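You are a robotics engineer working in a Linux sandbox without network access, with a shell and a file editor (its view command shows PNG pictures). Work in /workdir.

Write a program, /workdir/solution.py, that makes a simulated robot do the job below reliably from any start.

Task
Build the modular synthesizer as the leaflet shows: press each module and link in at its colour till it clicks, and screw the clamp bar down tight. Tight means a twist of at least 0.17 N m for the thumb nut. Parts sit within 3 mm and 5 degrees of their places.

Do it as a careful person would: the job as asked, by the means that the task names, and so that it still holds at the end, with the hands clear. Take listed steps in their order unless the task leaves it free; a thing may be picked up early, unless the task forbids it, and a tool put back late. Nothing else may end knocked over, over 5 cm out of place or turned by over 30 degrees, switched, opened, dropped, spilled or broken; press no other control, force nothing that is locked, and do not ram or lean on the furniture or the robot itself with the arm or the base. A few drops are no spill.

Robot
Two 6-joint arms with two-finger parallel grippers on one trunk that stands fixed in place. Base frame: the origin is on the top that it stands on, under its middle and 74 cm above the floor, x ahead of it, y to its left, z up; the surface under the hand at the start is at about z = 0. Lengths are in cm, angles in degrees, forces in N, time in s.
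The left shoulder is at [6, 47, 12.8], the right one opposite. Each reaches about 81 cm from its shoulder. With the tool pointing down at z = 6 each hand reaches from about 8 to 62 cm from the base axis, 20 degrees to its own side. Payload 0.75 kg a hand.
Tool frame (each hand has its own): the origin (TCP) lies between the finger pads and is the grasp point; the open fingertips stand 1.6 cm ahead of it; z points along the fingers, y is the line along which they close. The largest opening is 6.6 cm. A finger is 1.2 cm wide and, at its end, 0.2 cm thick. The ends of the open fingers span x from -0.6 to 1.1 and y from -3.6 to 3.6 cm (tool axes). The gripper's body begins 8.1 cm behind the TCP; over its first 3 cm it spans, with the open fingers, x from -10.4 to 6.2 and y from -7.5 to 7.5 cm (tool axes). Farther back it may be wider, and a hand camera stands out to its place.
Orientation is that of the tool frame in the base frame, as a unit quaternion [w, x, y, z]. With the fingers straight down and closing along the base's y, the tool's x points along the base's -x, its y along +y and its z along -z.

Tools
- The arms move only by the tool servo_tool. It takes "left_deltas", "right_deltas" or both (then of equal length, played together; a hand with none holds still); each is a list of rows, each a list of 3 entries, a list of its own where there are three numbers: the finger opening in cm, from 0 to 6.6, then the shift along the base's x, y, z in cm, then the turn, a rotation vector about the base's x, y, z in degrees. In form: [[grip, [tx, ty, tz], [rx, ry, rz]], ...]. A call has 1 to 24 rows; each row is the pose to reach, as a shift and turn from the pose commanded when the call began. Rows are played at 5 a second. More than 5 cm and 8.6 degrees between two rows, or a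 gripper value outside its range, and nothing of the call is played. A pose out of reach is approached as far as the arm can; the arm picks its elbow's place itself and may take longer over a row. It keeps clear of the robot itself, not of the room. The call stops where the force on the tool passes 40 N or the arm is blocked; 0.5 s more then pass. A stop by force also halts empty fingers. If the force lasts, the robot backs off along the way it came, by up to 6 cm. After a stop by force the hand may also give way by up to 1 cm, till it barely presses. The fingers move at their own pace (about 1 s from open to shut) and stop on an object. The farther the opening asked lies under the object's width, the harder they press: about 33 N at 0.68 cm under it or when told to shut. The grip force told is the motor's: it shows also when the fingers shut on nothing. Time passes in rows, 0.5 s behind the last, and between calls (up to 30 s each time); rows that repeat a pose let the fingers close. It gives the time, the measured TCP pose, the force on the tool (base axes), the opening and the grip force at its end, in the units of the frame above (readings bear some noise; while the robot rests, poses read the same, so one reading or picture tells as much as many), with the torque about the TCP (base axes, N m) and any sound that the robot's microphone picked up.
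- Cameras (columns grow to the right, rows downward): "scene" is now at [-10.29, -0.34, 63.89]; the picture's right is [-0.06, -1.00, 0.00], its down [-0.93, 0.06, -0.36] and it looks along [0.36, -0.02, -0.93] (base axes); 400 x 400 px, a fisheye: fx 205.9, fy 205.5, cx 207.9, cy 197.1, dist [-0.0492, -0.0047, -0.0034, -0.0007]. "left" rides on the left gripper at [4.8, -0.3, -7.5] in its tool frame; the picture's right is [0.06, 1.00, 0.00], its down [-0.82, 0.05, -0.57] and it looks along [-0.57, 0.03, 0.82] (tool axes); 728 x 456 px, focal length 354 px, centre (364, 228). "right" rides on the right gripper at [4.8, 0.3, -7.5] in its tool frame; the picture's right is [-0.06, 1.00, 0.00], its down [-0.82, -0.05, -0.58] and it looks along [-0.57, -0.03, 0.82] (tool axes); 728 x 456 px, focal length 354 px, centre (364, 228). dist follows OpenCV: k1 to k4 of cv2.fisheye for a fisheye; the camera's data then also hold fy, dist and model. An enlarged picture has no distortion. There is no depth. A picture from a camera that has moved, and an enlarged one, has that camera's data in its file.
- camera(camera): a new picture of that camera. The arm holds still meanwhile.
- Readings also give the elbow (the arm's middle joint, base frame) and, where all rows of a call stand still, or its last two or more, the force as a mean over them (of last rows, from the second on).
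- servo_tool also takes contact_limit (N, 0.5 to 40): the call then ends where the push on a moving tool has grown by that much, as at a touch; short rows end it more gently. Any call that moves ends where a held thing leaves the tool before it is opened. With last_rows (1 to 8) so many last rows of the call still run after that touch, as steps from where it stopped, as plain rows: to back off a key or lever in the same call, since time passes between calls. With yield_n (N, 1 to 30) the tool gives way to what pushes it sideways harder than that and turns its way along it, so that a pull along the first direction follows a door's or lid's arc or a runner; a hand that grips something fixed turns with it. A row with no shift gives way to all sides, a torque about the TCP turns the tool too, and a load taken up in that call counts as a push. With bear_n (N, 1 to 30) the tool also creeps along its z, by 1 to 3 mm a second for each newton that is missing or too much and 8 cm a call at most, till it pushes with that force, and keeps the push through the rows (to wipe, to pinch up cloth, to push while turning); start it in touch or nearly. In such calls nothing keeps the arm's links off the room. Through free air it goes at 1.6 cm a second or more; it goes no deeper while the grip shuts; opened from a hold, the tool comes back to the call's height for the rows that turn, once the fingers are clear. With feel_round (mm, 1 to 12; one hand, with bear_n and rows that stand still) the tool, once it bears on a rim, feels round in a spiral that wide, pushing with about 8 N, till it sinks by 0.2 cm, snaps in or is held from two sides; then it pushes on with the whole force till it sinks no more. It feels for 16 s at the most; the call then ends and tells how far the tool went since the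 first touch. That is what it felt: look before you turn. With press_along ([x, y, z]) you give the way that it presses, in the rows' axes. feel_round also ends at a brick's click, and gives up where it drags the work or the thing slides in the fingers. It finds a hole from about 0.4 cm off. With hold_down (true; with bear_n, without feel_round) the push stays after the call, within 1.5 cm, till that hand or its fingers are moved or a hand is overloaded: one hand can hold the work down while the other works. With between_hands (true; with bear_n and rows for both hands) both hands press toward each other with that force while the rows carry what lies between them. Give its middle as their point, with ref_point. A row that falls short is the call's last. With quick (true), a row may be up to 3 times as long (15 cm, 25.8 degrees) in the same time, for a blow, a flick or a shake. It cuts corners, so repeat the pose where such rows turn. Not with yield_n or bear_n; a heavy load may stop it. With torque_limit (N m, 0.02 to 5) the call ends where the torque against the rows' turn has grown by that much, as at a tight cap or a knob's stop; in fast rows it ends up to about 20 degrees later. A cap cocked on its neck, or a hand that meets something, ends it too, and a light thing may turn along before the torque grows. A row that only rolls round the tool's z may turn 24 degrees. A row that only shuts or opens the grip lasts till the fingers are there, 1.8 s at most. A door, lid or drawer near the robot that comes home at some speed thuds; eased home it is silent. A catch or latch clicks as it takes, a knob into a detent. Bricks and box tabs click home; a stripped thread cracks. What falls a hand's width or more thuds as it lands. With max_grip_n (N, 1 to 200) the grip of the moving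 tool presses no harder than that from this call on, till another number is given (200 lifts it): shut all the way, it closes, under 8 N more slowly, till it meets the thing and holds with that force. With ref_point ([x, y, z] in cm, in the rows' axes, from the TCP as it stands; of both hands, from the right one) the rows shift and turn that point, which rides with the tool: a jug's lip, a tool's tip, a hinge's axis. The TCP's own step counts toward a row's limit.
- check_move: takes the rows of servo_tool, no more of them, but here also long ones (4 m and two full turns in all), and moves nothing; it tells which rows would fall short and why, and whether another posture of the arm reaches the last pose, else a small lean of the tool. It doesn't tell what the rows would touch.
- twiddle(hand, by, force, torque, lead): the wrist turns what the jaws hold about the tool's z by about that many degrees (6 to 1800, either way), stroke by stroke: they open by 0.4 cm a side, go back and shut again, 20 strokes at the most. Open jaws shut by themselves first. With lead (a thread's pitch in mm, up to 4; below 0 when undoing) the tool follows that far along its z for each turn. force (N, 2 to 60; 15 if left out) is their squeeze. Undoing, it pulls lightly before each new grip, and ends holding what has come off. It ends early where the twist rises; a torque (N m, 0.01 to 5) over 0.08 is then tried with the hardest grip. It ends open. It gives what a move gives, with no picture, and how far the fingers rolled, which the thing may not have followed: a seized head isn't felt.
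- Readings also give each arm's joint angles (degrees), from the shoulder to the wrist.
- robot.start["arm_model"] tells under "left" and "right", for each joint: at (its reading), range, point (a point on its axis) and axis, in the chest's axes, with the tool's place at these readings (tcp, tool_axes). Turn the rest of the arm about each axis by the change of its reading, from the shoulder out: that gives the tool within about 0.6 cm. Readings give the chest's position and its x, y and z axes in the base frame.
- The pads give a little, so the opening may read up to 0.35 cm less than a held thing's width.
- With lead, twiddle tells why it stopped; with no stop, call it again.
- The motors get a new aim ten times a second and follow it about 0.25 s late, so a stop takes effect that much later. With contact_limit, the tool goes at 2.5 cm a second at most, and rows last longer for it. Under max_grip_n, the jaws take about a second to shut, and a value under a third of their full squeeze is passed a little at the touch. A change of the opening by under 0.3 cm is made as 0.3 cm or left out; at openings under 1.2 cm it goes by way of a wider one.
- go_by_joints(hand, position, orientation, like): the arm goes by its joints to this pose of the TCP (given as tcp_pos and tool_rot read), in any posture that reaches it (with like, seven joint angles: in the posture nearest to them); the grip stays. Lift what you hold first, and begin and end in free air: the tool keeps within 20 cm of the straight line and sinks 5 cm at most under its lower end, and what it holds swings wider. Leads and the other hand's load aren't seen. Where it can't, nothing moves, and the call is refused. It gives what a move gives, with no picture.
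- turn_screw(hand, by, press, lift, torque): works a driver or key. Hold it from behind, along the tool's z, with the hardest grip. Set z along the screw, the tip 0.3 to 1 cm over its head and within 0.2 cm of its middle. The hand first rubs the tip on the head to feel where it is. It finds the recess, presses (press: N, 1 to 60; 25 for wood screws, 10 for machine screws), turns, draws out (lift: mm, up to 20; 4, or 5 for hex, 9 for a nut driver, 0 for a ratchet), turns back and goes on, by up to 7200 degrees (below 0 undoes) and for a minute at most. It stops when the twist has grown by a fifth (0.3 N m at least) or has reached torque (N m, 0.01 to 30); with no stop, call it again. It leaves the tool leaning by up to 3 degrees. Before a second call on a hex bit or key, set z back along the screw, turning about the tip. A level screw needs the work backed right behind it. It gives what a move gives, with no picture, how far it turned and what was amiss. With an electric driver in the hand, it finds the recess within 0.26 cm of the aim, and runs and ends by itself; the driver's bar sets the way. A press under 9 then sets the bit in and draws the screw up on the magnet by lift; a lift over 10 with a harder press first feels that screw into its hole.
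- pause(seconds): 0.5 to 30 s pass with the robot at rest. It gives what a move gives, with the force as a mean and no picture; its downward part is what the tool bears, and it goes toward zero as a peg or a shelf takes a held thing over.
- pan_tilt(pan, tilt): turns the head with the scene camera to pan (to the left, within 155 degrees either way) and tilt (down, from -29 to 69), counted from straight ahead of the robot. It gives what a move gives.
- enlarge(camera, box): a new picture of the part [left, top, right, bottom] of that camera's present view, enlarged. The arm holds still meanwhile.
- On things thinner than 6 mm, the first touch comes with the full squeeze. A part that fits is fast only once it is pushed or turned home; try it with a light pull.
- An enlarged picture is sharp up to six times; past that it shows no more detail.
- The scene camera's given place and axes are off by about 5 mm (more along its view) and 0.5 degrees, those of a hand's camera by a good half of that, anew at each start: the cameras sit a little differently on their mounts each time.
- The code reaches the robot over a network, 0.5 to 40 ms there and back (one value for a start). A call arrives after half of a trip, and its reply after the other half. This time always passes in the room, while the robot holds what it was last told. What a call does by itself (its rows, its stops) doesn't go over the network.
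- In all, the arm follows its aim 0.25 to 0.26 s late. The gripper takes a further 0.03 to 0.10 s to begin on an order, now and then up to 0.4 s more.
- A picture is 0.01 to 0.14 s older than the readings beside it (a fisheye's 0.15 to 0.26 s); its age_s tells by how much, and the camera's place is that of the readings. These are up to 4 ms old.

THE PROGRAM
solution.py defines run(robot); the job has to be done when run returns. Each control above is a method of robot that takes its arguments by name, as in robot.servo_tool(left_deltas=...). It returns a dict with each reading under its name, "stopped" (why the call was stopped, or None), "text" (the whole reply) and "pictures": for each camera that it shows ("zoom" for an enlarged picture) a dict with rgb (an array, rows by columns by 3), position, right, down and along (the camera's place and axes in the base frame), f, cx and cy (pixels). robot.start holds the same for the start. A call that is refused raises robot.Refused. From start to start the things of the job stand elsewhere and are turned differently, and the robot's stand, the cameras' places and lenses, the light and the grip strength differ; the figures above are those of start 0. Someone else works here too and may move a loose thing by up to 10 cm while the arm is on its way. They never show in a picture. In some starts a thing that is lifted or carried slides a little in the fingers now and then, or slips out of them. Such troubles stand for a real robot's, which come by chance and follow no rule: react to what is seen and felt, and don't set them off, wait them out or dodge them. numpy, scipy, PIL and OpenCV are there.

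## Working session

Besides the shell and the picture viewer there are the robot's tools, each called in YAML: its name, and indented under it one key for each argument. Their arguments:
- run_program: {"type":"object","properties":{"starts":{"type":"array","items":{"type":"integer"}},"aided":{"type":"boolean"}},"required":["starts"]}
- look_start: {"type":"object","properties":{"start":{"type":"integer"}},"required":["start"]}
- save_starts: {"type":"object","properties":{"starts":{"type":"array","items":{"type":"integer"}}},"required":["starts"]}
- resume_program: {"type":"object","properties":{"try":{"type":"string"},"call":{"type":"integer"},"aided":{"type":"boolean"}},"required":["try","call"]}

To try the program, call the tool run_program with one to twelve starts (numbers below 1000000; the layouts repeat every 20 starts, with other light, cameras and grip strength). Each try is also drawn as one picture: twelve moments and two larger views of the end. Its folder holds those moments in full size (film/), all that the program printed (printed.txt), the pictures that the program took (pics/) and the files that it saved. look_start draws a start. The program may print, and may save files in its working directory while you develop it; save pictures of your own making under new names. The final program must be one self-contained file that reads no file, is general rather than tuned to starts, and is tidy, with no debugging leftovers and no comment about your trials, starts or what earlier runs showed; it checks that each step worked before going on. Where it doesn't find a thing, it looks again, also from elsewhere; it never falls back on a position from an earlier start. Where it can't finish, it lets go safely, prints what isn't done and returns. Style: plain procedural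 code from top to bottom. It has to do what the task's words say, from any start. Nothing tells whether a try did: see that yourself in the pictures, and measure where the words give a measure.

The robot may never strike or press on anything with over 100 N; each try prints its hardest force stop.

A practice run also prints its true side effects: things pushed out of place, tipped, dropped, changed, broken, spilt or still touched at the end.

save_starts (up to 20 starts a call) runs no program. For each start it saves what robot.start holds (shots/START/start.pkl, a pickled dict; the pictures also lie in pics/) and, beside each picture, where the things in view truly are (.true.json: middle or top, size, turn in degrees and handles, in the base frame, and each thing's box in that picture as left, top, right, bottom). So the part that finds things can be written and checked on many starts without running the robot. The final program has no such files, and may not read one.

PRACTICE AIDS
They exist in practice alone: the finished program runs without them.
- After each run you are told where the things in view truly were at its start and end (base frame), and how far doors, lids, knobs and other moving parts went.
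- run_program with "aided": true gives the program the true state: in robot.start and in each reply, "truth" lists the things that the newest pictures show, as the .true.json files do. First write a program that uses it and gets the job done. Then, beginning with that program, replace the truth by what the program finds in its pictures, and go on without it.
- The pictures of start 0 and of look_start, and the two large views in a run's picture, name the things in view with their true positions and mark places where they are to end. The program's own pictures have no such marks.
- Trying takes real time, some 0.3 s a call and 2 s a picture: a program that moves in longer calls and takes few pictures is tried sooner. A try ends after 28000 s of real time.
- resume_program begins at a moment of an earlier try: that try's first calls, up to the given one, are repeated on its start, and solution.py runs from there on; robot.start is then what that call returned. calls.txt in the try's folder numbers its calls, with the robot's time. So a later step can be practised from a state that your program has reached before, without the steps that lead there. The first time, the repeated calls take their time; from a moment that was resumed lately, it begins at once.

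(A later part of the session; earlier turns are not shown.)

run_program:
  starts: [10,11,13,14,15,16,17,18,19,0,7,9]
  aided: true

```text
start 10: the program ran to its end; ended at 709 s after 552 calls; force stops 0; side effects: none; picture: runs/022_start10/film.png
truly, at the start (base frame, cm): synthesizer case middle [33.3, -2.1, 4.5], turned -90.0 degrees; clamp bar middle [20.8, -22.6, 2.4], turned -90.0 degrees; orange oscillator module middle [40.6, -33.1, 2.9], turned -151.0 degrees; purple filter module middle [35.6, 12.4, 2.9], turned -97.0 degrees; white amplifier module middle [35.9, 28.4, 2.9], turned -81.0 degrees; pink output module middle [34.4, -16.7, 2.9], turned -89.0 degrees; thumb nut middle [12.6, 7.4, 0.8], turned 83.0 degrees; thumb nut middle [11.9, 0.4, 0.8], turned 66.0 degrees; red shorting link middle [19.6, 18.8, 1.7], turned -55.0 degrees; yellow shorting link middle [13.7, 12.9, 0.6], turned 100.0 degrees; blue shorting link middle [14.1, 23.1, 0.6], turned 10.0 degrees; synthesizer kit board middle [30.8, -2.1, 1.0], turned -90.0 degrees; synthesizer leaflet middle [53.9, -2.1, 13.3], turned -90.0 degrees; yellow kids t-shirt middle [31.2, 42.7, 2.7], its own corners (two of the hem, then the upper outer ends) [[24.3, 44.2, 0.1], [37.8, 53.7, 0.7], [38.8, 40.0, 0.2], [31.0, 41.4, 0.1]], the middle of its top edge [37.4, 39.9, 0.6], 20% lying open
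truly, at the end (base frame, cm): synthesizer case middle [33.3, -2.1, 4.5], turned -90.0 degrees; clamp bar middle [23.8, -21.7, 1.6], turned -94.0 degrees; orange oscillator module middle [33.3, 3.5, 5.0], turned -90.0 degrees; purple filter module middle [33.3, -0.2, 5.0], turned -90.0 degrees; white amplifier module middle [33.3, -3.9, 4.9], turned -90.0 degrees; pink output module middle [33.3, -7.6, 5.0], turned -90.0 degrees; thumb nut middle [11.9, 0.4, 0.8], turned 66.0 degrees; red shorting link middle [19.6, 18.8, 1.7], turned -55.0 degrees; yellow shorting link middle [13.7, 12.9, 0.6], turned 100.0 degrees; blue shorting link middle [14.1, 23.1, 0.6], turned 10.0 degrees; yellow kids t-shirt middle [31.2, 42.7, 2.7], its own corners (two of the hem, then the upper outer ends) [[24.3, 44.2, 0.1], [37.8, 53.7, 0.7], [38.8, 40.0, 0.2], [31.0, 41.4, 0.1]], the middle of its top edge [37.4, 39.9, 0.6], 20% lying open
clamp bar: the right hand was stopped on its way
clamp bar: no hand can take it as it lies
Not done: clamp bar, left thumb nut, right thumb nut, blue link, yellow link, red link
! calls 552 cpu 75

start 11: the program ran to its end; ended at 1597 s after 1335 calls; force stops 0; side effects: none; picture: runs/022_start11/film.png
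truly, at the start (base frame, cm): synthesizer case middle [33.3, 2.9, 4.5], turned -90.0 degrees; clamp bar middle [20.8, -17.6, 2.4], turned -90.0 degrees; orange oscillator module middle [37.1, -25.1, 2.9], turned -152.0 degrees; purple filter module middle [34.3, 19.9, 4.1], turned -92.0 degrees; white amplifier module middle [34.3, 28.4, 4.1], turned -88.0 degrees; pink output module middle [34.3, -14.1, 4.1], turned -93.0 degrees; red shorting link middle [17.0, 24.1, 0.9], turned -111.0 degrees; yellow shorting link middle [17.7, 16.9, 1.2], turned 65.0 degrees; blue shorting link middle [9.5, 19.8, 0.6], turned -57.0 degrees; synthesizer kit board middle [30.8, 2.9, 1.0], turned -90.0 degrees; synthesizer leaflet middle [53.9, 2.9, 13.3], turned -90.0 degrees; yellow kids t-shirt middle [31.2, 47.7, 2.7], its own corners (two of the hem, then the upper outer ends) [[24.3, 49.2, 0.1], [37.8, 58.7, 0.7], [38.8, 45.0, 0.2], [31.0, 46.4, 0.1]], the middle of its top edge [37.4, 44.9, 0.6], 20% lying open
truly, at the end (base frame, cm): synthesizer case middle [33.2, 2.9, 4.5], turned -90.0 degrees; clamp bar middle [38.8, 2.8, 6.1], turned 90.0 degrees; orange oscillator module middle [33.2, 8.5, 4.9], turned -90.0 degrees; purple filter module middle [33.2, 4.8, 4.9], turned -90.0 degrees; white amplifier module middle [33.2, 1.1, 4.9], turned -90.0 degrees; pink output module middle [33.1, -2.6, 4.9], turned -90.0 degrees; thumb nut middle [38.9, 11.9, 7.3], turned -145.0 degrees; thumb nut middle [38.8, -6.1, 7.3], turned 111.0 degrees; red shorting link middle [28.5, 6.6, 6.9], turned 88.0 degrees; yellow shorting link middle [28.5, 2.9, 6.9], turned 88.0 degrees; blue shorting link middle [28.4, -0.8, 6.9], turned 88.0 degrees; yellow kids t-shirt middle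 [31.2, 47.7, 2.7], its own corners (two of the hem, then the upper outer ends) [[24.3, 49.2, 0.1], [37.8, 58.7, 0.7], [38.8, 45.0, 0.2], [31.0, 46.4, 0.1]], the middle of its top edge [37.4, 44.9, 0.6], 20% lying open
left thumb nut: the case isn't where it was
All parts are fitted.
! calls 1335 cpu 100

start 13: the program ran to its end; ended at 1615 s after 1387 calls; force stops 1, the hardest at 42 N; side effects: none; picture: runs/022_start13/film.png
truly, at the start (base frame, cm): synthesizer case middle [32.7, 5.3, 4.5], turned 94.0 degrees; clamp bar middle [20.8, -17.6, 2.4], turned -90.0 degrees; orange oscillator module middle [33.1, -24.7, 2.9], turned -120.0 degrees; purple filter module middle [34.3, 19.9, 4.1], turned -92.0 degrees; white amplifier module middle [34.3, 28.4, 4.1], turned -88.0 degrees; pink output module middle [34.3, -14.1, 4.1], turned -93.0 degrees; thumb nut middle [13.2, -5.7, 0.8], turned -149.0 degrees; blue shorting link middle [24.4, 29.1, 1.7], turned 100.0 degrees; synthesizer kit board middle [30.8, 2.9, 1.0], turned -90.0 degrees; yellow kids t-shirt middle [31.2, 47.7, 2.7], its own corners (two of the hem, then the upper outer ends) [[24.3, 49.2, 0.1], [37.8, 58.7, 0.7], [38.8, 45.0, 0.2], [31.0, 46.4, 0.1]], the middle of its top edge [37.4, 44.9, 0.6], 20% lying open; synthesizer leaflet middle [54.8, 0.4, 13.3], turned -90.0 degrees
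truly, at the end (base frame, cm): synthesizer case middle [32.5, 5.3, 4.5], turned 94.0 degrees; clamp bar middle [26.8, 4.8, 6.1], turned -86.0 degrees; orange oscillator module middle [32.9, -0.2, 4.9], turned 94.0 degrees; purple filter module middle [32.7, 3.5, 4.9], turned 94.0 degrees; white amplifier module middle [32.4, 7.2, 4.9], turned 94.0 degrees; pink output module middle [32.1, 10.8, 4.9], turned 94.0 degrees; thumb nut middle [27.5, -4.1, 7.3], turned 170.0 degrees; thumb nut middle [26.2, 13.9, 7.3], turned -78.0 degrees; red shorting link middle [37.5, 2.0, 6.9], turned 94.0 degrees; yellow shorting link middle [37.2, 5.6, 6.9], turned -85.0 degrees; blue shorting link middle [37.0, 9.3, 6.9], turned 94.0 degrees; yellow kids t-shirt middle [31.2, 47.7, 2.7], its own corners (two of the hem, then the upper outer ends) [[24.3, 49.2, 0.1], [37.8, 58.7, 0.7], [38.8, 45.0, 0.2], [31.0, 46.4, 0.1]], the middle of its top edge [37.4, 44.9, 0.6], 20% lying open
yellow link: it didn't click
All parts are fitted.
! calls 1387 cpu 100

start 14: the program ran to its end; ended at 1095 s after 863 calls; force stops 0; side effects: none; picture: runs/022_start14/film.png
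truly, at the start (base frame, cm): synthesizer case middle [33.3, 2.9, 4.5], turned -90.0 degrees; clamp bar middle [20.8, -17.6, 2.4], turned -90.0 degrees; orange oscillator module middle [35.5, -30.3, 2.6], turned -90.0 degrees; purple filter module middle [34.3, 19.9, 4.1], turned -92.0 degrees; white amplifier module middle [34.3, 28.4, 4.1], turned -88.0 degrees; pink output module middle [30.6, -17.7, 2.9], turned 15.0 degrees; thumb nut middle [15.2, 8.0, 0.8], turned -100.0 degrees; red shorting link middle [24.6, 22.6, 1.7], turned -154.0 degrees; blue shorting link middle [20.6, 32.6, 1.7], turned -59.0 degrees; synthesizer kit board middle [30.8, 2.9, 1.0], turned -90.0 degrees; synthesizer leaflet middle [53.9, 2.9, 13.3], turned -90.0 degrees; yellow kids t-shirt middle [31.2, 47.7, 2.7], its own corners (two of the hem, then the upper outer ends) [[24.3, 49.2, 0.1], [37.8, 58.7, 0.7], [38.8, 45.0, 0.2], [31.0, 46.4, 0.1]], the middle of its top edge [37.4, 44.9, 0.6], 20% lying open
truly, at the end (base frame, cm): synthesizer case middle [33.2, 3.0, 4.5], turned -90.0 degrees; clamp bar middle [38.9, 2.9, 6.1], turned -90.0 degrees; orange oscillator module middle [33.2, 8.5, 4.9], turned -90.0 degrees; purple filter module middle [33.2, 4.8, 4.9], turned -89.0 degrees; white amplifier module middle [33.2, 1.1, 4.9], turned -90.0 degrees; pink output module middle [33.3, -2.6, 4.9], turned -90.0 degrees; thumb nut middle [38.9, 12.0, 7.3], turned -133.0 degrees; red shorting link middle [24.5, 22.6, 1.7], turned -154.0 degrees; yellow shorting link middle [22.3, 16.9, 2.4], turned -90.0 degrees; blue shorting link middle [20.6, 32.6, 1.7], turned -58.0 degrees; yellow kids t-shirt middle [31.2, 47.7, 2.7], its own corners (two of the hem, then the upper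 outer ends) [[24.3, 49.2, 0.1], [37.8, 58.7, 0.7], [38.8, 45.0, 0.2], [31.0, 46.4, 0.1]], the middle of its top edge [37.4, 44.9, 0.6], 20% lying open
purple module: the left hand was stopped on its way
right thumb nut: the right thumb nut isn't where it was
Not done: right thumb nut, blue link, yellow link, red link
! calls 863 cpu 102

start 15: the program ran to its end; ended at 1412 s after 1209 calls; force stops 0; side effects: none; picture: runs/022_start15/film.png
truly, at the start (base frame, cm): synthesizer case middle [33.3, 2.9, 4.5], turned -90.0 degrees; clamp bar middle [20.8, -17.6, 2.4], turned -90.0 degrees; orange oscillator module middle [26.1, -27.4, 2.9], turned -174.0 degrees; purple filter module middle [34.3, 19.9, 4.1], turned -92.0 degrees; white amplifier module middle [34.3, 28.4, 4.1], turned -88.0 degrees; pink output module middle [34.3, -14.1, 4.1], turned -93.0 degrees; thumb nut middle [24.4, -15.2, 1.9], turned 66.0 degrees; red shorting link middle [11.2, 20.7, 0.6], turned 140.0 degrees; yellow shorting link middle [22.3, 16.9, 2.4], turned -90.0 degrees; blue shorting link middle [15.8, 34.7, 0.6], turned 122.0 degrees; synthesizer kit board middle [30.8, 2.9, 1.0], turned -90.0 degrees; synthesizer leaflet middle [54.3, 0.6, 13.3], turned -89.0 degrees; yellow kids t-shirt middle [31.2, 47.7, 2.7], its own corners (two of the hem, then the upper outer ends) [[24.3, 49.2, 0.1], [37.8, 58.7, 0.7], [38.8, 45.0, 0.2], [31.0, 46.4, 0.1]], the middle of its top edge [37.4, 44.9, 0.6], 20% lying open
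truly, at the end (base frame, cm): synthesizer case middle [33.1, 2.9, 4.5], turned -90.0 degrees; clamp bar middle [38.7, 3.0, 6.1], turned 90.0 degrees; orange oscillator module middle [33.1, 8.5, 4.9], turned -90.0 degrees; purple filter module middle [33.1, 4.8, 4.9], turned -90.0 degrees; white amplifier module middle [33.1, 1.1, 4.9], turned -90.0 degrees; pink output module middle [33.1, -2.6, 4.9], turned -90.0 degrees; thumb nut middle [38.8, -6.1, 7.3], turned -33.0 degrees; thumb nut middle [38.8, 11.9, 7.3], turned 40.0 degrees; red shorting link middle [28.4, 6.6, 6.9], turned 90.0 degrees; yellow shorting link middle [28.4, 3.0, 6.9], turned -90.0 degrees; blue shorting link middle [28.4, -0.7, 6.9], turned 88.0 degrees; yellow kids t-shirt middle [31.2, 47.7, 2.7], its own corners (two of the hem, then the upper outer ends) [[24.3, 49.2, 0.1], [37.8, 58.7, 0.7], [38.8, 45.0, 0.2], [31.0, 46.4, 0.1]], the middle of its top edge [37.4, 44.9, 0.6], 20% lying open
blue link: no hand can take it as it lies
All parts are fitted.
! calls 1209 cpu 87

start 16: the program ran to its end; ended at 1579 s after 1296 calls; force stops 0; side effects: none; picture: runs/022_start16/film.png
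truly, at the start (base frame, cm): synthesizer case middle [33.3, -7.1, 4.5], turned -90.0 degrees; clamp bar middle [20.8, -27.6, 2.4], turned -90.0 degrees; orange oscillator module middle [38.6, -37.2, 2.9], turned 8.0 degrees; purple filter module middle [34.3, 9.9, 4.1], turned -92.0 degrees; white amplifier module middle [34.3, 18.4, 4.1], turned -88.0 degrees; pink output module middle [27.3, -28.3, 2.9], turned 11.0 degrees; red shorting link middle [19.3, 12.2, 1.7], turned 85.0 degrees; yellow shorting link middle [16.9, 7.1, 1.1], turned -176.0 degrees; blue shorting link middle [12.3, 21.2, 0.6], turned -33.0 degrees; synthesizer kit board middle [30.8, -7.1, 1.0], turned -90.0 degrees; synthesizer leaflet middle [54.6, -6.5, 13.3], turned -91.0 degrees; yellow kids t-shirt middle [31.2, 37.7, 2.7], its own corners (two of the hem, then the upper outer ends) [[24.3, 39.2, 0.1], [37.8, 48.7, 0.7], [38.8, 35.0, 0.2], [31.0, 36.4, 0.1]], the middle of its top edge [37.4, 34.9, 0.6], 20% lying open
truly, at the end (base frame, cm): synthesizer case middle [33.5, -7.1, 4.5], turned -90.0 degrees; clamp bar middle [39.2, -7.1, 6.1], turned -90.0 degrees; orange oscillator module middle [33.5, -1.6, 4.9], turned -90.0 degrees; purple filter module middle [33.5, -5.3, 4.9], turned -90.0 degrees; white amplifier module middle [33.4, -9.0, 4.9], turned -90.0 degrees; pink output module middle [33.4, -12.7, 4.9], turned -90.0 degrees; thumb nut middle [39.1, -16.1, 7.3], turned -32.0 degrees; thumb nut middle [39.2, 1.9, 7.3], turned 87.0 degrees; red shorting link middle [28.8, -3.4, 6.9], turned 88.0 degrees; yellow shorting link middle [28.8, -7.1, 6.9], turned 90.0 degrees; blue shorting link middle [28.7, -10.8, 6.9], turned 89.0 degrees; yellow kids t-shirt middle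 [31.2, 37.7, 2.7], its own corners (two of the hem, then the upper outer ends) [[24.3, 39.2, 0.1], [37.8, 48.7, 0.7], [38.8, 35.0, 0.2], [31.0, 36.4, 0.1]], the middle of its top edge [37.4, 34.9, 0.6], 20% lying open
All parts are fitted.
! calls 1296 cpu 92

start 17: the program ran to its end; ended at 1531 s after 1215 calls; force stops 0; side effects: none; picture: runs/022_start17/film.png
truly, at the start (base frame, cm): synthesizer case middle [33.3, -7.1, 4.5], turned -90.0 degrees; clamp bar middle [20.8, -27.6, 2.4], turned -90.0 degrees; orange oscillator module middle [36.6, -37.6, 2.9], turned 21.0 degrees; purple filter module middle [34.3, 9.9, 4.1], turned -92.0 degrees; white amplifier module middle [34.3, 18.4, 4.1], turned -88.0 degrees; pink output module middle [35.6, -21.8, 2.9], turned 97.0 degrees; red shorting link middle [14.7, 9.5, 0.6], turned -74.0 degrees; blue shorting link middle [20.6, 22.1, 1.7], turned 157.0 degrees; synthesizer kit board middle [30.8, -7.1, 1.0], turned -90.0 degrees; synthesizer leaflet middle [53.9, -7.1, 13.3], turned -90.0 degrees; yellow kids t-shirt middle [31.2, 37.7, 2.7], its own corners (two of the hem, then the upper outer ends) [[24.3, 39.2, 0.1], [37.8, 48.7, 0.7], [38.8, 35.0, 0.2], [31.0, 36.4, 0.1]], the middle of its top edge [37.4, 34.9, 0.6], 20% lying open
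truly, at the end (base frame, cm): synthesizer case middle [33.2, -7.1, 4.5], turned -90.0 degrees; clamp bar middle [39.0, -6.9, 6.1], turned 90.0 degrees; orange oscillator module middle [33.2, -1.5, 4.9], turned -90.0 degrees; purple filter module middle [33.2, -5.2, 4.9], turned -90.0 degrees; white amplifier module middle [33.2, -8.9, 4.9], turned -90.0 degrees; pink output module middle [33.2, -12.6, 4.9], turned -90.0 degrees; thumb nut middle [38.9, -16.0, 7.3], turned 85.0 degrees; thumb nut middle [38.9, 2.0, 7.3], turned -40.0 degrees; red shorting link middle [28.5, -3.4, 6.9], turned 90.0 degrees; yellow shorting link middle [28.5, -7.1, 6.9], turned -91.0 degrees; blue shorting link middle [28.5, -10.8, 6.9], turned 88.0 degrees; yellow kids t-shirt middle [31.2, 37.7, 2.7], its own corners (two of the hem, then the upper outer ends) [[24.3, 39.2, 0.1], [37.8, 48.7, 0.7], [38.8, 35.0, 0.2], [31.0, 36.4, 0.1]], the middle of its top edge [37.4, 34.9, 0.6], 20% lying open
All parts are fitted.
! calls 1215 cpu 90

start 18: the program ran to its end; ended at 1443 s after 1170 calls; force stops 0; side effects: none; picture: runs/022_start18/film.png
truly, at the start (base frame, cm): synthesizer case middle [33.3, 2.9, 4.5], turned -90.0 degrees; clamp bar middle [20.8, -17.6, 2.4], turned -90.0 degrees; orange oscillator module middle [40.3, -23.1, 2.9], turned 81.0 degrees; purple filter module middle [34.3, 19.9, 4.1], turned -92.0 degrees; white amplifier module middle [34.3, 28.4, 4.1], turned -88.0 degrees; pink output module middle [34.3, -14.1, 4.1], turned -93.0 degrees; red shorting link middle [18.4, 25.7, 1.7], turned 55.0 degrees; yellow shorting link middle [20.4, 17.3, 1.7], turned 120.0 degrees; blue shorting link middle [8.3, 24.5, 0.6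], turned 129.0 degrees; synthesizer kit board middle [30.8, 2.9, 1.0], turned -90.0 degrees; yellow kids t-shirt middle [31.2, 47.7, 2.7], its own corners (two of the hem, then the upper outer ends) [[24.3, 49.2, 0.1], [37.8, 58.7, 0.7], [38.8, 45.0, 0.2], [31.0, 46.4, 0.1]], the middle of its top edge [37.4, 44.9, 0.6], 20% lying open; synthesizer leaflet middle [53.9, 2.9, 13.3], turned -90.0 degrees
truly, at the end (base frame, cm): synthesizer case middle [33.0, 3.0, 4.5], turned -89.0 degrees; clamp bar middle [38.7, 3.1, 6.1], turned 91.0 degrees; orange oscillator module middle [33.0, 8.5, 4.9], turned -89.0 degrees; purple filter module middle [33.0, 4.8, 4.9], turned -89.0 degrees; white amplifier module middle [33.1, 1.1, 4.9], turned -89.0 degrees; pink output module middle [33.1, -2.6, 4.9], turned -89.0 degrees; thumb nut middle [38.8, -5.9, 7.3], turned 13.0 degrees; thumb nut middle [38.6, 12.1, 7.3], turned -102.0 degrees; red shorting link middle [28.3, 6.6, 6.9], turned 89.0 degrees; yellow shorting link middle [28.4, 2.9, 6.9], turned 90.0 degrees; blue shorting link middle [28.4, -0.8, 6.9], turned 89.0 degrees; yellow kids t-shirt middle [31.2, 47.7, 2.7], its own corners (two of the hem, then the upper outer ends) [[24.3, 49.2, 0.1], [37.8, 58.7, 0.7], [38.8, 45.0, 0.2], [31.0, 46.4, 0.1]], the middle of its top edge [37.4, 44.9, 0.6], 20% lying open
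right thumb nut: the right thumb nut isn't where it was
yellow link: no hand can take it as it lies
All parts are fitted.
! calls 1170 cpu 89

start 19: the program ran to its end; ended at 715 s after 552 calls; force stops 0; side effects: none; picture: runs/022_start19/film.png
truly, at the start (base frame, cm): synthesizer case middle [31.3, 6.4, 4.5], turned 2.0 degrees; clamp bar middle [20.8, -17.6, 2.4], turned -90.0 degrees; orange oscillator module middle [36.0, -29.7, 3.0], turned -78.0 degrees; purple filter module middle [32.3, 20.2, 2.9], turned -109.0 degrees; white amplifier module middle [34.3, 28.4, 4.1], turned -88.0 degrees; pink output module middle [34.3, -14.1, 4.1], turned -93.0 degrees; red shorting link middle [10.7, 18.3, 0.6], turned 93.0 degrees; yellow shorting link middle [22.3, 16.9, 2.4], turned -90.0 degrees; blue shorting link middle [19.9, 22.0, 1.7], turned 83.0 degrees; synthesizer kit board middle [30.8, 2.9, 1.0], turned -90.0 degrees; synthesizer leaflet middle [54.2, 1.8, 13.3], turned -91.0 degrees; yellow kids t-shirt middle [31.2, 47.7, 2.7], its own corners (two of the hem, then the upper outer ends) [[24.3, 49.2, 0.1], [37.8, 58.7, 0.7], [38.8, 45.0, 0.2], [31.0, 46.4, 0.1]], the middle of its top edge [37.4, 44.9, 0.6], 20% lying open
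truly, at the end (base frame, cm): synthesizer case middle [31.3, 6.4, 4.5], turned 1.0 degrees; clamp bar middle [31.1, 12.1, 6.1], turned -179.0 degrees; orange oscillator module middle [25.8, 6.3, 4.9], turned 2.0 degrees; purple filter module middle [29.5, 6.4, 4.9], turned 1.0 degrees; white amplifier module middle [33.2, 6.5, 4.9], turned 1.0 degrees; pink output module middle [36.9, 6.6, 4.9], turned 1.0 degrees; thumb nut middle [13.0, -3.6, 0.8], turned 152.0 degrees; thumb nut middle [22.2, 11.9, 7.8], turned -83.0 degrees; red shorting link middle [10.7, 18.3, 0.6], turned 93.0 degrees; yellow shorting link middle [22.3, 16.9, 2.4], turned -90.0 degrees; blue shorting link middle [19.9, 22.0, 1.7], turned 83.0 degrees; yellow kids t-shirt middle [31.2, 47.7, 2.7], its own corners (two of the hem, then the upper outer ends) [[24.3, 49.2, 0.1], [37.8, 58.7, 0.7], [38.8, 45.0, 0.2], [31.0, 46.4, 0.1]], the middle of its top edge [37.4, 44.9, 0.6], 20% lying open
left thumb nut: the case isn't where it was
left thumb nut: the left hand was stopped on its way
Stopped: the left hand was stopped on its way
Not done: left thumb nut, right thumb nut, blue link, yellow link, red link
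! calls 552 cpu 62

start 0: the program ran to its end; ended at 1661 s after 1360 calls; force stops 0; side effects: none; picture: runs/022_start0/film.png
truly, at the start (base frame, cm): synthesizer case middle [33.3, 2.9, 4.5], turned -90.0 degrees; clamp bar middle [20.8, -17.6, 2.4], turned -90.0 degrees; orange oscillator module middle [36.3, -26.0, 2.9], turned -144.0 degrees; purple filter module middle [35.4, 20.5, 2.9], turned 75.0 degrees; white amplifier module middle [38.8, 30.6, 2.9], turned 56.0 degrees; pink output module middle [31.6, -12.4, 2.9], turned 98.0 degrees; red shorting link middle [9.7, 20.0, 0.6], turned 174.0 degrees; blue shorting link middle [10.6, 25.8, 0.6], turned 124.0 degrees; synthesizer kit board middle [30.8, 2.9, 1.0], turned -90.0 degrees; yellow kids t-shirt middle [31.2, 47.7, 2.7], its own corners (two of the hem, then the upper outer ends) [[24.3, 49.2, 0.1], [37.8, 58.7, 0.7], [38.8, 45.0, 0.2], [31.0, 46.4, 0.1]], the middle of its top edge [37.4, 44.9, 0.6], 20% lying open; synthesizer leaflet middle [54.5, -0.9, 13.3], turned -90.0 degrees
truly, at the end (base frame, cm): synthesizer case middle [33.1, 2.9, 4.5], turned -90.0 degrees; clamp bar middle [38.7, 2.8, 6.1], turned 90.0 degrees; orange oscillator module middle [33.1, 8.4, 4.9], turned -91.0 degrees; purple filter module middle [33.1, 4.7, 4.9], turned -90.0 degrees; white amplifier module middle [33.1, 1.0, 4.9], turned -90.0 degrees; pink output module middle [33.1, -2.7, 4.9], turned -90.0 degrees; thumb nut middle [38.8, -6.1, 7.3], turned -180.0 degrees; thumb nut middle [38.8, 11.9, 7.3], turned 84.0 degrees; red shorting link middle [28.4, 6.6, 6.9], turned 88.0 degrees; yellow shorting link middle [28.4, 2.9, 6.9], turned -90.0 degrees; blue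 shorting link middle [28.4, -0.8, 6.9], turned 90.0 degrees; yellow kids t-shirt middle [31.2, 47.7, 2.7], its own corners (two of the hem, then the upper outer ends) [[24.3, 49.2, 0.1], [37.8, 58.7, 0.7], [38.8, 45.0, 0.2], [31.0, 46.4, 0.1]], the middle of its top edge [37.4, 44.9, 0.6], 20% lying open
All parts are fitted.
! calls 1360 cpu 117

start 7: the program ran to its end; ended at 1511 s after 1230 calls; force stops 0; side effects: none; picture: runs/022_start7/film.png
truly, at the start (base frame, cm): synthesizer case middle [33.3, 2.9, 4.5], turned -90.0 degrees; clamp bar middle [20.8, -17.6, 2.4], turned -90.0 degrees; orange oscillator module middle [32.4, -28.0, 2.9], turned 44.0 degrees; purple filter module middle [34.3, 19.9, 4.1], turned -92.0 degrees; white amplifier module middle [35.9, 27.4, 2.9], turned 81.0 degrees; pink output module middle [34.3, -14.1, 4.1], turned -93.0 degrees; red shorting link middle [7.3, 20.0, 0.6], turned -126.0 degrees; yellow shorting link middle [16.1, 17.9, 0.6], turned 160.0 degrees; blue shorting link middle [4.9, 28.2, 0.6], turned 78.0 degrees; synthesizer kit board middle [30.8, 2.9, 1.0], turned -90.0 degrees; synthesizer leaflet middle [54.2, 1.6, 13.3], turned -89.0 degrees; yellow kids t-shirt middle [31.2, 47.7, 2.7], its own corners (two of the hem, then the upper outer ends) [[24.3, 49.2, 0.1], [37.8, 58.7, 0.7], [38.8, 45.0, 0.2], [31.0, 46.4, 0.1]], the middle of its top edge [37.4, 44.9, 0.6], 20% lying open
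truly, at the end (base frame, cm): synthesizer case middle [33.3, 2.9, 4.5], turned -90.0 degrees; clamp bar middle [39.0, 3.0, 6.1], turned 90.0 degrees; orange oscillator module middle [33.3, 8.5, 4.9], turned -90.0 degrees; purple filter module middle [33.3, 4.8, 4.9], turned -90.0 degrees; white amplifier module middle [33.3, 1.1, 4.9], turned -90.0 degrees; pink output module middle [33.3, -2.6, 4.9], turned -90.0 degrees; thumb nut middle [38.9, 12.0, 7.3], turned 9.0 degrees; thumb nut middle [39.0, -6.0, 7.3], turned 69.0 degrees; red shorting link middle [28.5, 6.7, 6.9], turned 88.0 degrees; yellow shorting link middle [28.6, 2.9, 6.9], turned 89.0 degrees; blue shorting link middle [28.6, -0.8, 6.9], turned 89.0 degrees; yellow kids t-shirt middle [31.2, 47.7, 2.7], its own corners (two of the hem, then the upper outer ends) [[24.3, 49.2, 0.1], [37.8, 58.7, 0.7], [38.8, 45.0, 0.2], [31.0, 46.4, 0.1]], the middle of its top edge [37.4, 44.9, 0.6], 20% lying open
left thumb nut: the case isn't where it was
All parts are fitted.
! calls 1230 cpu 94

start 9: the program ran to its end; ended at 1985 s after 1701 calls; force stops 0; side effects: none; picture: runs/022_start9/film.png
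truly, at the start (base frame, cm): synthesizer case middle [33.3, -7.1, 4.5], turned -90.0 degrees; clamp bar middle [20.8, -27.6, 2.4], turned -90.0 degrees; orange oscillator module middle [34.3, -35.3, 2.9], turned -136.0 degrees; purple filter module middle [34.3, 9.9, 4.1], turned -92.0 degrees; white amplifier module middle [34.3, 18.4, 4.1], turned -88.0 degrees; pink output module middle [29.8, -24.4, 2.9], turned 73.0 degrees; red shorting link middle [22.1, 10.1, 1.7], turned -81.0 degrees; yellow shorting link middle [6.3, 5.8, 0.6], turned -164.0 degrees; blue shorting link middle [18.8, 23.1, 1.7], turned 145.0 degrees; synthesizer kit board middle [30.8, -7.1, 1.0], turned -90.0 degrees; synthesizer leaflet middle [54.7, 2.9, 13.3], turned -91.0 degrees; yellow kids t-shirt middle [31.2, 37.7, 2.7], its own corners (two of the hem, then the upper outer ends) [[24.3, 39.2, 0.1], [37.8, 48.7, 0.7], [38.8, 35.0, 0.2], [31.0, 36.4, 0.1]], the middle of its top edge [37.4, 34.9, 0.6], 20% lying open
truly, at the end (base frame, cm): synthesizer case middle [32.9, -6.9, 4.5], turned -88.0 degrees; clamp bar middle [38.5, -6.7, 6.1], turned 91.0 degrees; orange oscillator module middle [32.7, -1.3, 4.9], turned -89.0 degrees; purple filter module middle [32.8, -5.0, 4.9], turned -88.0 degrees; white amplifier module middle [32.9, -8.7, 4.9], turned -88.0 degrees; pink output module middle [33.0, -12.4, 4.9], turned -89.0 degrees; thumb nut middle [38.8, -15.7, 7.3], turned 110.0 degrees; thumb nut middle [38.3, 2.3, 7.3], turned -95.0 degrees; red shorting link middle [28.1, -3.3, 6.9], turned 91.0 degrees; yellow shorting link middle [28.2, -7.0, 6.9], turned 91.0 degrees; blue shorting link middle [28.3, -10.7, 6.9], turned 89.0 degrees; yellow kids t-shirt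 middle [31.2, 37.7, 2.7], its own corners (two of the hem, then the upper outer ends) [[24.3, 39.2, 0.1], [37.8, 48.7, 0.7], [38.8, 35.0, 0.2], [31.0, 36.4, 0.1]], the middle of its top edge [37.4, 34.9, 0.6], 20% lying open
orange module: it has slipped in the fingers
pink module: it has slipped in the fingers
pink module: the right hand was stopped on its way
left thumb nut: it won't go in
All parts are fitted.
! calls 1701 cpu 128
```

```bash
cd /workdir; grep -n "reach\|blocked\|force on" runs/022_start*/moves.txt | cut -c1-420 | head -30
```

```text
runs/022_start13/moves.txt:893:[1182] l n2 q [-52.87  34.16  64.54  -0.99  80.43 119.25] want [-0.08  4.54  2.74  0.34  0.37 -0.27] left [-0.07  4.57  2.77  0.34  0.32 -0.38] = [-1.07  1.5  -5.41  6.32  4.33  0.23] F [-1.1  2.8  1.6] w 0.0 True ['stops so far: 1, the hardest at 42 N', 'stopped in row 2 (left hand): the force on the tool passed its limit at 42 N (the readings are from after the stop); the commanded po
runs/022_start15/moves.txt:762:[1010] l n2 q [-84.65  32.08  84.05   2.09  79.03   4.68] want [-0.07  0.57 -0.34 -0.15 -0.14  0.09] left [-0.06  0.58 -0.38 -0.15 -0.11  0.1 ] = [-0.08 -0.16 -0.3   0.08  0.17 -0.09] F [ 2.  -2.2  3. ] w 1.72 True ["left hand out of reach, approached as far as the arm can: row 1 (row 1: the arm would meet the robot's body; short by 0.3 cm and 0.0 degrees)"]
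runs/022_start19/moves.txt:378:[545] l n24 q [-17.26 -11.31 102.38   5.49  89.6  -64.55] want [ 95.67 -36.79   2.45  -1.75  34.05 195.73] left [ 46.76 -16.65   0.93  -1.98  16.6   93.65] = [-12.41  17.7    6.8   -3.91   6.85 -45.65] F [ 2.6 -2.5 -1.6] w 3.52 True ['left hand out of reach, approached as far as the arm can: row 1 (row 1: joint 4 at its end (1 is at the shoulder); short by 2.4 cm and 5.0 degrees)']
runs/022_start19/moves.txt:379:[546] l n10 q [  9.81 -20.89 102.62   5.47 100.55  -9.49] want [ 46.76 -16.65   0.93  -1.98  16.6   93.65] left [19.69 -7.07  0.68 -1.95  5.65 38.58] = [ -6.54   4.82   2.35  -3.74   0.99 -18.72] F [ 2.3 -0.2 -1.7] w 3.52 True ['left hand out of reach, approached as far as the arm can: row 6 (row 6: joint 4 at its end (1 is at the shoulder); short by 1.7 cm and 4.0 degrees)']
runs/022_start19/moves.txt:380:[547] l n5 q [ 12.27 -22.17 102.7    5.38 101.43  -5.08] want [19.69 -7.07  0.68 -1.95  5.65 38.58] left [17.23 -5.79  0.6  -1.87  4.77 34.17] = [ -5.63   4.01   1.86  -3.45   0.96 -16.86] F [3.5 0.  0.7] w 3.52 True ['left hand out of reach, approached as far as the arm can: row 1 (row 1: joint 4, 6 at its end (1 is at the shoulder); short by 1.1 cm and 2.0 degrees)']
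runs/022_start19/moves.txt:381:[548] l n4 q [ 12.16 -22.1  102.64   5.51 101.65  -5.15] want [17.23 -5.79  0.6  -1.87  4.77 34.17] left [17.34 -5.86  0.66 -2.    4.55 34.25] = [ -5.59   4.02   1.85  -3.56   0.73 -16.86] F [ 2.5  1.1 -0.5] w 3.52 True ['left hand out of reach, approached as far as the arm can: row 1 (row 1: joint 4, 6 at its end (1 is at the shoulder); short by 2.5 cm and 6.0 degrees)']
runs/022_start19/moves.txt:382:[549] l n4 q [ 12.28 -22.24 102.65   5.39 101.67  -5.04] want [17.34 -5.86  0.66 -2.    4.55 34.25] left [17.22 -5.72  0.65 -1.88  4.53 34.14] = [ -5.54   4.02   1.8   -3.45   0.85 -16.86] F [3.8 1.4 1.6] w 3.52 True ['left hand out of reach, approached as far as the arm can: row 1 (row 1: joint 4, 6 at its end (1 is at the shoulder); short by 2.6 cm and 6.0 degrees)']
runs/022_start19/moves.txt:383:[550] l n4 q [ 12.29 -22.26 102.66   5.39 101.67  -5.04] want [17.22 -5.72  0.65 -1.88  4.53 34.14] left [17.21 -5.7   0.64 -1.88  4.53 34.13] = [ -5.53   4.02   1.8   -3.45   0.85 -16.86] F [3.7 1.1 1.3] w 3.52 True ['left hand out of reach, approached as far as the arm can: row 1 (row 1: joint 4, 6 at its end (1 is at the shoulder); short by 2.6 cm and 6.0 degrees)']
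runs/022_start19/moves.txt:384:[551] l n4 q [ 12.21 -22.41 102.71   5.39 101.79  -5.1 ] want [17.21 -5.7   0.64 -1.88  4.53 34.13] left [17.29 -5.55  0.6  -1.88  4.41 34.2 ] = [ -5.45   4.07   1.76  -3.45   0.85 -16.86] F [3.9 1.9 1.2] w 3.52 True ['left hand out of reach, approached as far as the arm can: row 1 (row 1: joint 4, 6 at its end (1 is at the shoulder); short by 2.6 cm and 6.0 degrees)']
runs/022_start19/moves.txt:385:[552] l n4 q [ 12.23 -22.58 102.78   5.4  101.86  -4.74] want [17.29 -5.55  0.6  -1.88  4.41 34.2 ] left [17.27 -5.38  0.52 -1.89  4.34 33.83] = [ -5.36   4.08   1.73  -3.44   0.84 -16.52] F [3.8 1.1 1.4] w 3.52 True ['left hand out of reach, approached as far as the arm can: row 1 (row 1: joint 4, 6 at its end (1 is at the shoulder); short by 2.6 cm and 6.0 degrees)']
```

```bash
cd /workdir; cat tools/lg.sh; tools/lg.sh 022_start10 "fit_part clamp" 330 | head -60
```

```text
#!/bin/bash
# lg.sh run from [width]
sed -E 's/ err \[[^]]*\] \|/ |/; s/  +/ /g; s/ [0-9]+s\]/]/; s/ module//g; s/thumb //g' /workdir/runs/$1*/log.txt | sed -n "/$2/,\$p" | cut -c1-${3:-260}
[451] fit_part clamp bar
[451] carry clamp bar 
[451] locate clamp bar
[451] inspect clamp bar
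[454] look right True | case 64/0.58 err [ 0.18 0.05 -1.19] tilt 0/0; clamp bar 124/0.93 err [ 0.26 0. -0.03] tilt 4/0
[454] plan r w1.4 l0 (4/0) from [ 21.03 -22.61 1.92] t4 to [39.18 -2. 5.76]
[454] pick clamp bar 
[458] look right True | clamp bar 180/1.00 err [0.23 0.04 0.04] tilt 2/0
[460] look right True | clamp bar 178/1.00 err [0.22 0.06 0.07] tilt 1/0
[465] look right True | clamp bar 169/0.88 err [ 0.2 0.29 -0.07] tilt 1/1 | carried [-0.26 -0. -0.04 0.15 -0.56 0.14] w 1.29 like 1.00
[465] insert right 
[466] reply servo_tool ['stopped in row 5 (right hand): the held thing left the tool; the commanded pose is now the measured one']
[466] MISHAP the right hand was stopped on its way
[466] MISHAP the right hand was stopped on its way
[466] clamp bar: the right hand was stopped on its way
[466] recover 
[466] survey 
[474] find clamp bar True (array([ 24.13, -21.93, 1.9 ]), 76, 'err [ 0.33 -0.23 0.3 ] tilt 76/180')
[474] carry clamp bar 
[474] locate clamp bar
[474] inspect clamp bar
[478] look right True | case 76/0.74 err [ 0.12 0.19 -1.19] tilt 0/0; clamp bar 111/0.90 err [ 0.15 -0.42 0.21] tilt 82/180; left nut 19/0.95 err [ 0.14 -0.02 0.17] tilt 0/0; right nut 20/0.90 err [ 0.16 -0.04 0.19] tilt 1/0; blue link 12/1.00 err [ 0.11 -0.2 0.02] tilt 90/90; yellow link 17/0.88 err [ 0.25 -0. 0.15] tilt 88/90;
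[478] plan None
[478] MISHAP no hand can take it as it lies
[478] clamp bar: no hand can take it as it lies
[478] recover 
[478] survey 
[486] carry clamp bar 
[486] locate clamp bar
[486] inspect clamp bar
[489] look right True | case 82/0.73 err [ 0.1 0.27 -1.19] tilt 0/0; clamp bar 112/0.90 err [ 0.14 -0.46 0.19] tilt 83/180; left nut 19/0.89 err [ 0.14 -0.02 0.17] tilt 0/0; right nut 20/0.85 err [ 0.16 -0.04 0.19] tilt 1/0; blue link 12/1.00 err [ 0.11 -0.2 0.02] tilt 90/90; yellow link 17/0.94 err [ 0.25 -0. 0.15] tilt 88/90; 
[489] plan None
[489] MISHAP no hand can take it as it lies
[489] clamp bar: no hand can take it as it lies
[489] recover 
[489] survey 
[497] carry clamp bar 
[497] locate clamp bar
[497] inspect clamp bar
[500] look right True | case 92/0.59 err [ 0.1 0.32 -1.19] tilt 0/0; clamp bar 108/0.92 err [ 0.11 -0.48 0.2 ] tilt 82/180; left nut 19/0.89 err [ 0.14 -0.02 0.17] tilt 0/0; right nut 20/0.85 err [ 0.16 -0.04 0.19] tilt 1/0; blue link 12/1.00 err [ 0.11 -0.2 0.02] tilt 90/90; yellow link 17/0.88 err [ 0.25 -0. 0.15] tilt 88/90; 
[500] plan None
[500] MISHAP no hand can take it as it lies
[500] clamp bar: no hand can take it as it lies
[500] recover 
[500] survey 
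[508] carry clamp bar 
[508] locate clamp bar
[508] inspect clamp bar
[511] look right True | case 80/0.65 err [ 0.1 0.31 -1.19] tilt 0/0; clamp bar 109/0.92 err [ 0.12 -0.51 0.2 ] tilt 82/180; left nut 19/0.89 err [ 0.14 -0.02 0.17] tilt 0/0; right nut 18/0.89 err [ 0.16 -0.04 0.19] tilt 1/0; blue link 12/1.00 err [ 0.11 -0.2 0.02] tilt 90/90; yellow link 17/0.88 err [ 0.25 -0. 0.15] tilt 88/90; 
[511] plan None
[511] MISHAP no hand can take it as it lies
[511] clamp bar: no hand can take it as it lies
[511] recover 
[511] survey 
[519] carry clamp bar 
[519] locate clamp bar
[519] inspect clamp bar
[522] look right True | case 85/0.60 err [ 0.1 0.3 -1.19] tilt 0/0; clamp bar 109/0.91 err [ 0.11 -0.52 0.19] tilt 82/180; left nut 19/0.95 err [ 0.14 -0.02 0.17] tilt 0/0; right nut 20/0.90 err [ 0.16 -0.04 0.19] tilt 1/0; blue link 12/1.00 err [ 0.11 -0.2 0.02] tilt 90/90; yellow link 17/0.94 err [ 0.25 -0. 0.15] tilt 88/90; r
[522] plan None
[522] MISHAP no hand can take it as it lies
```

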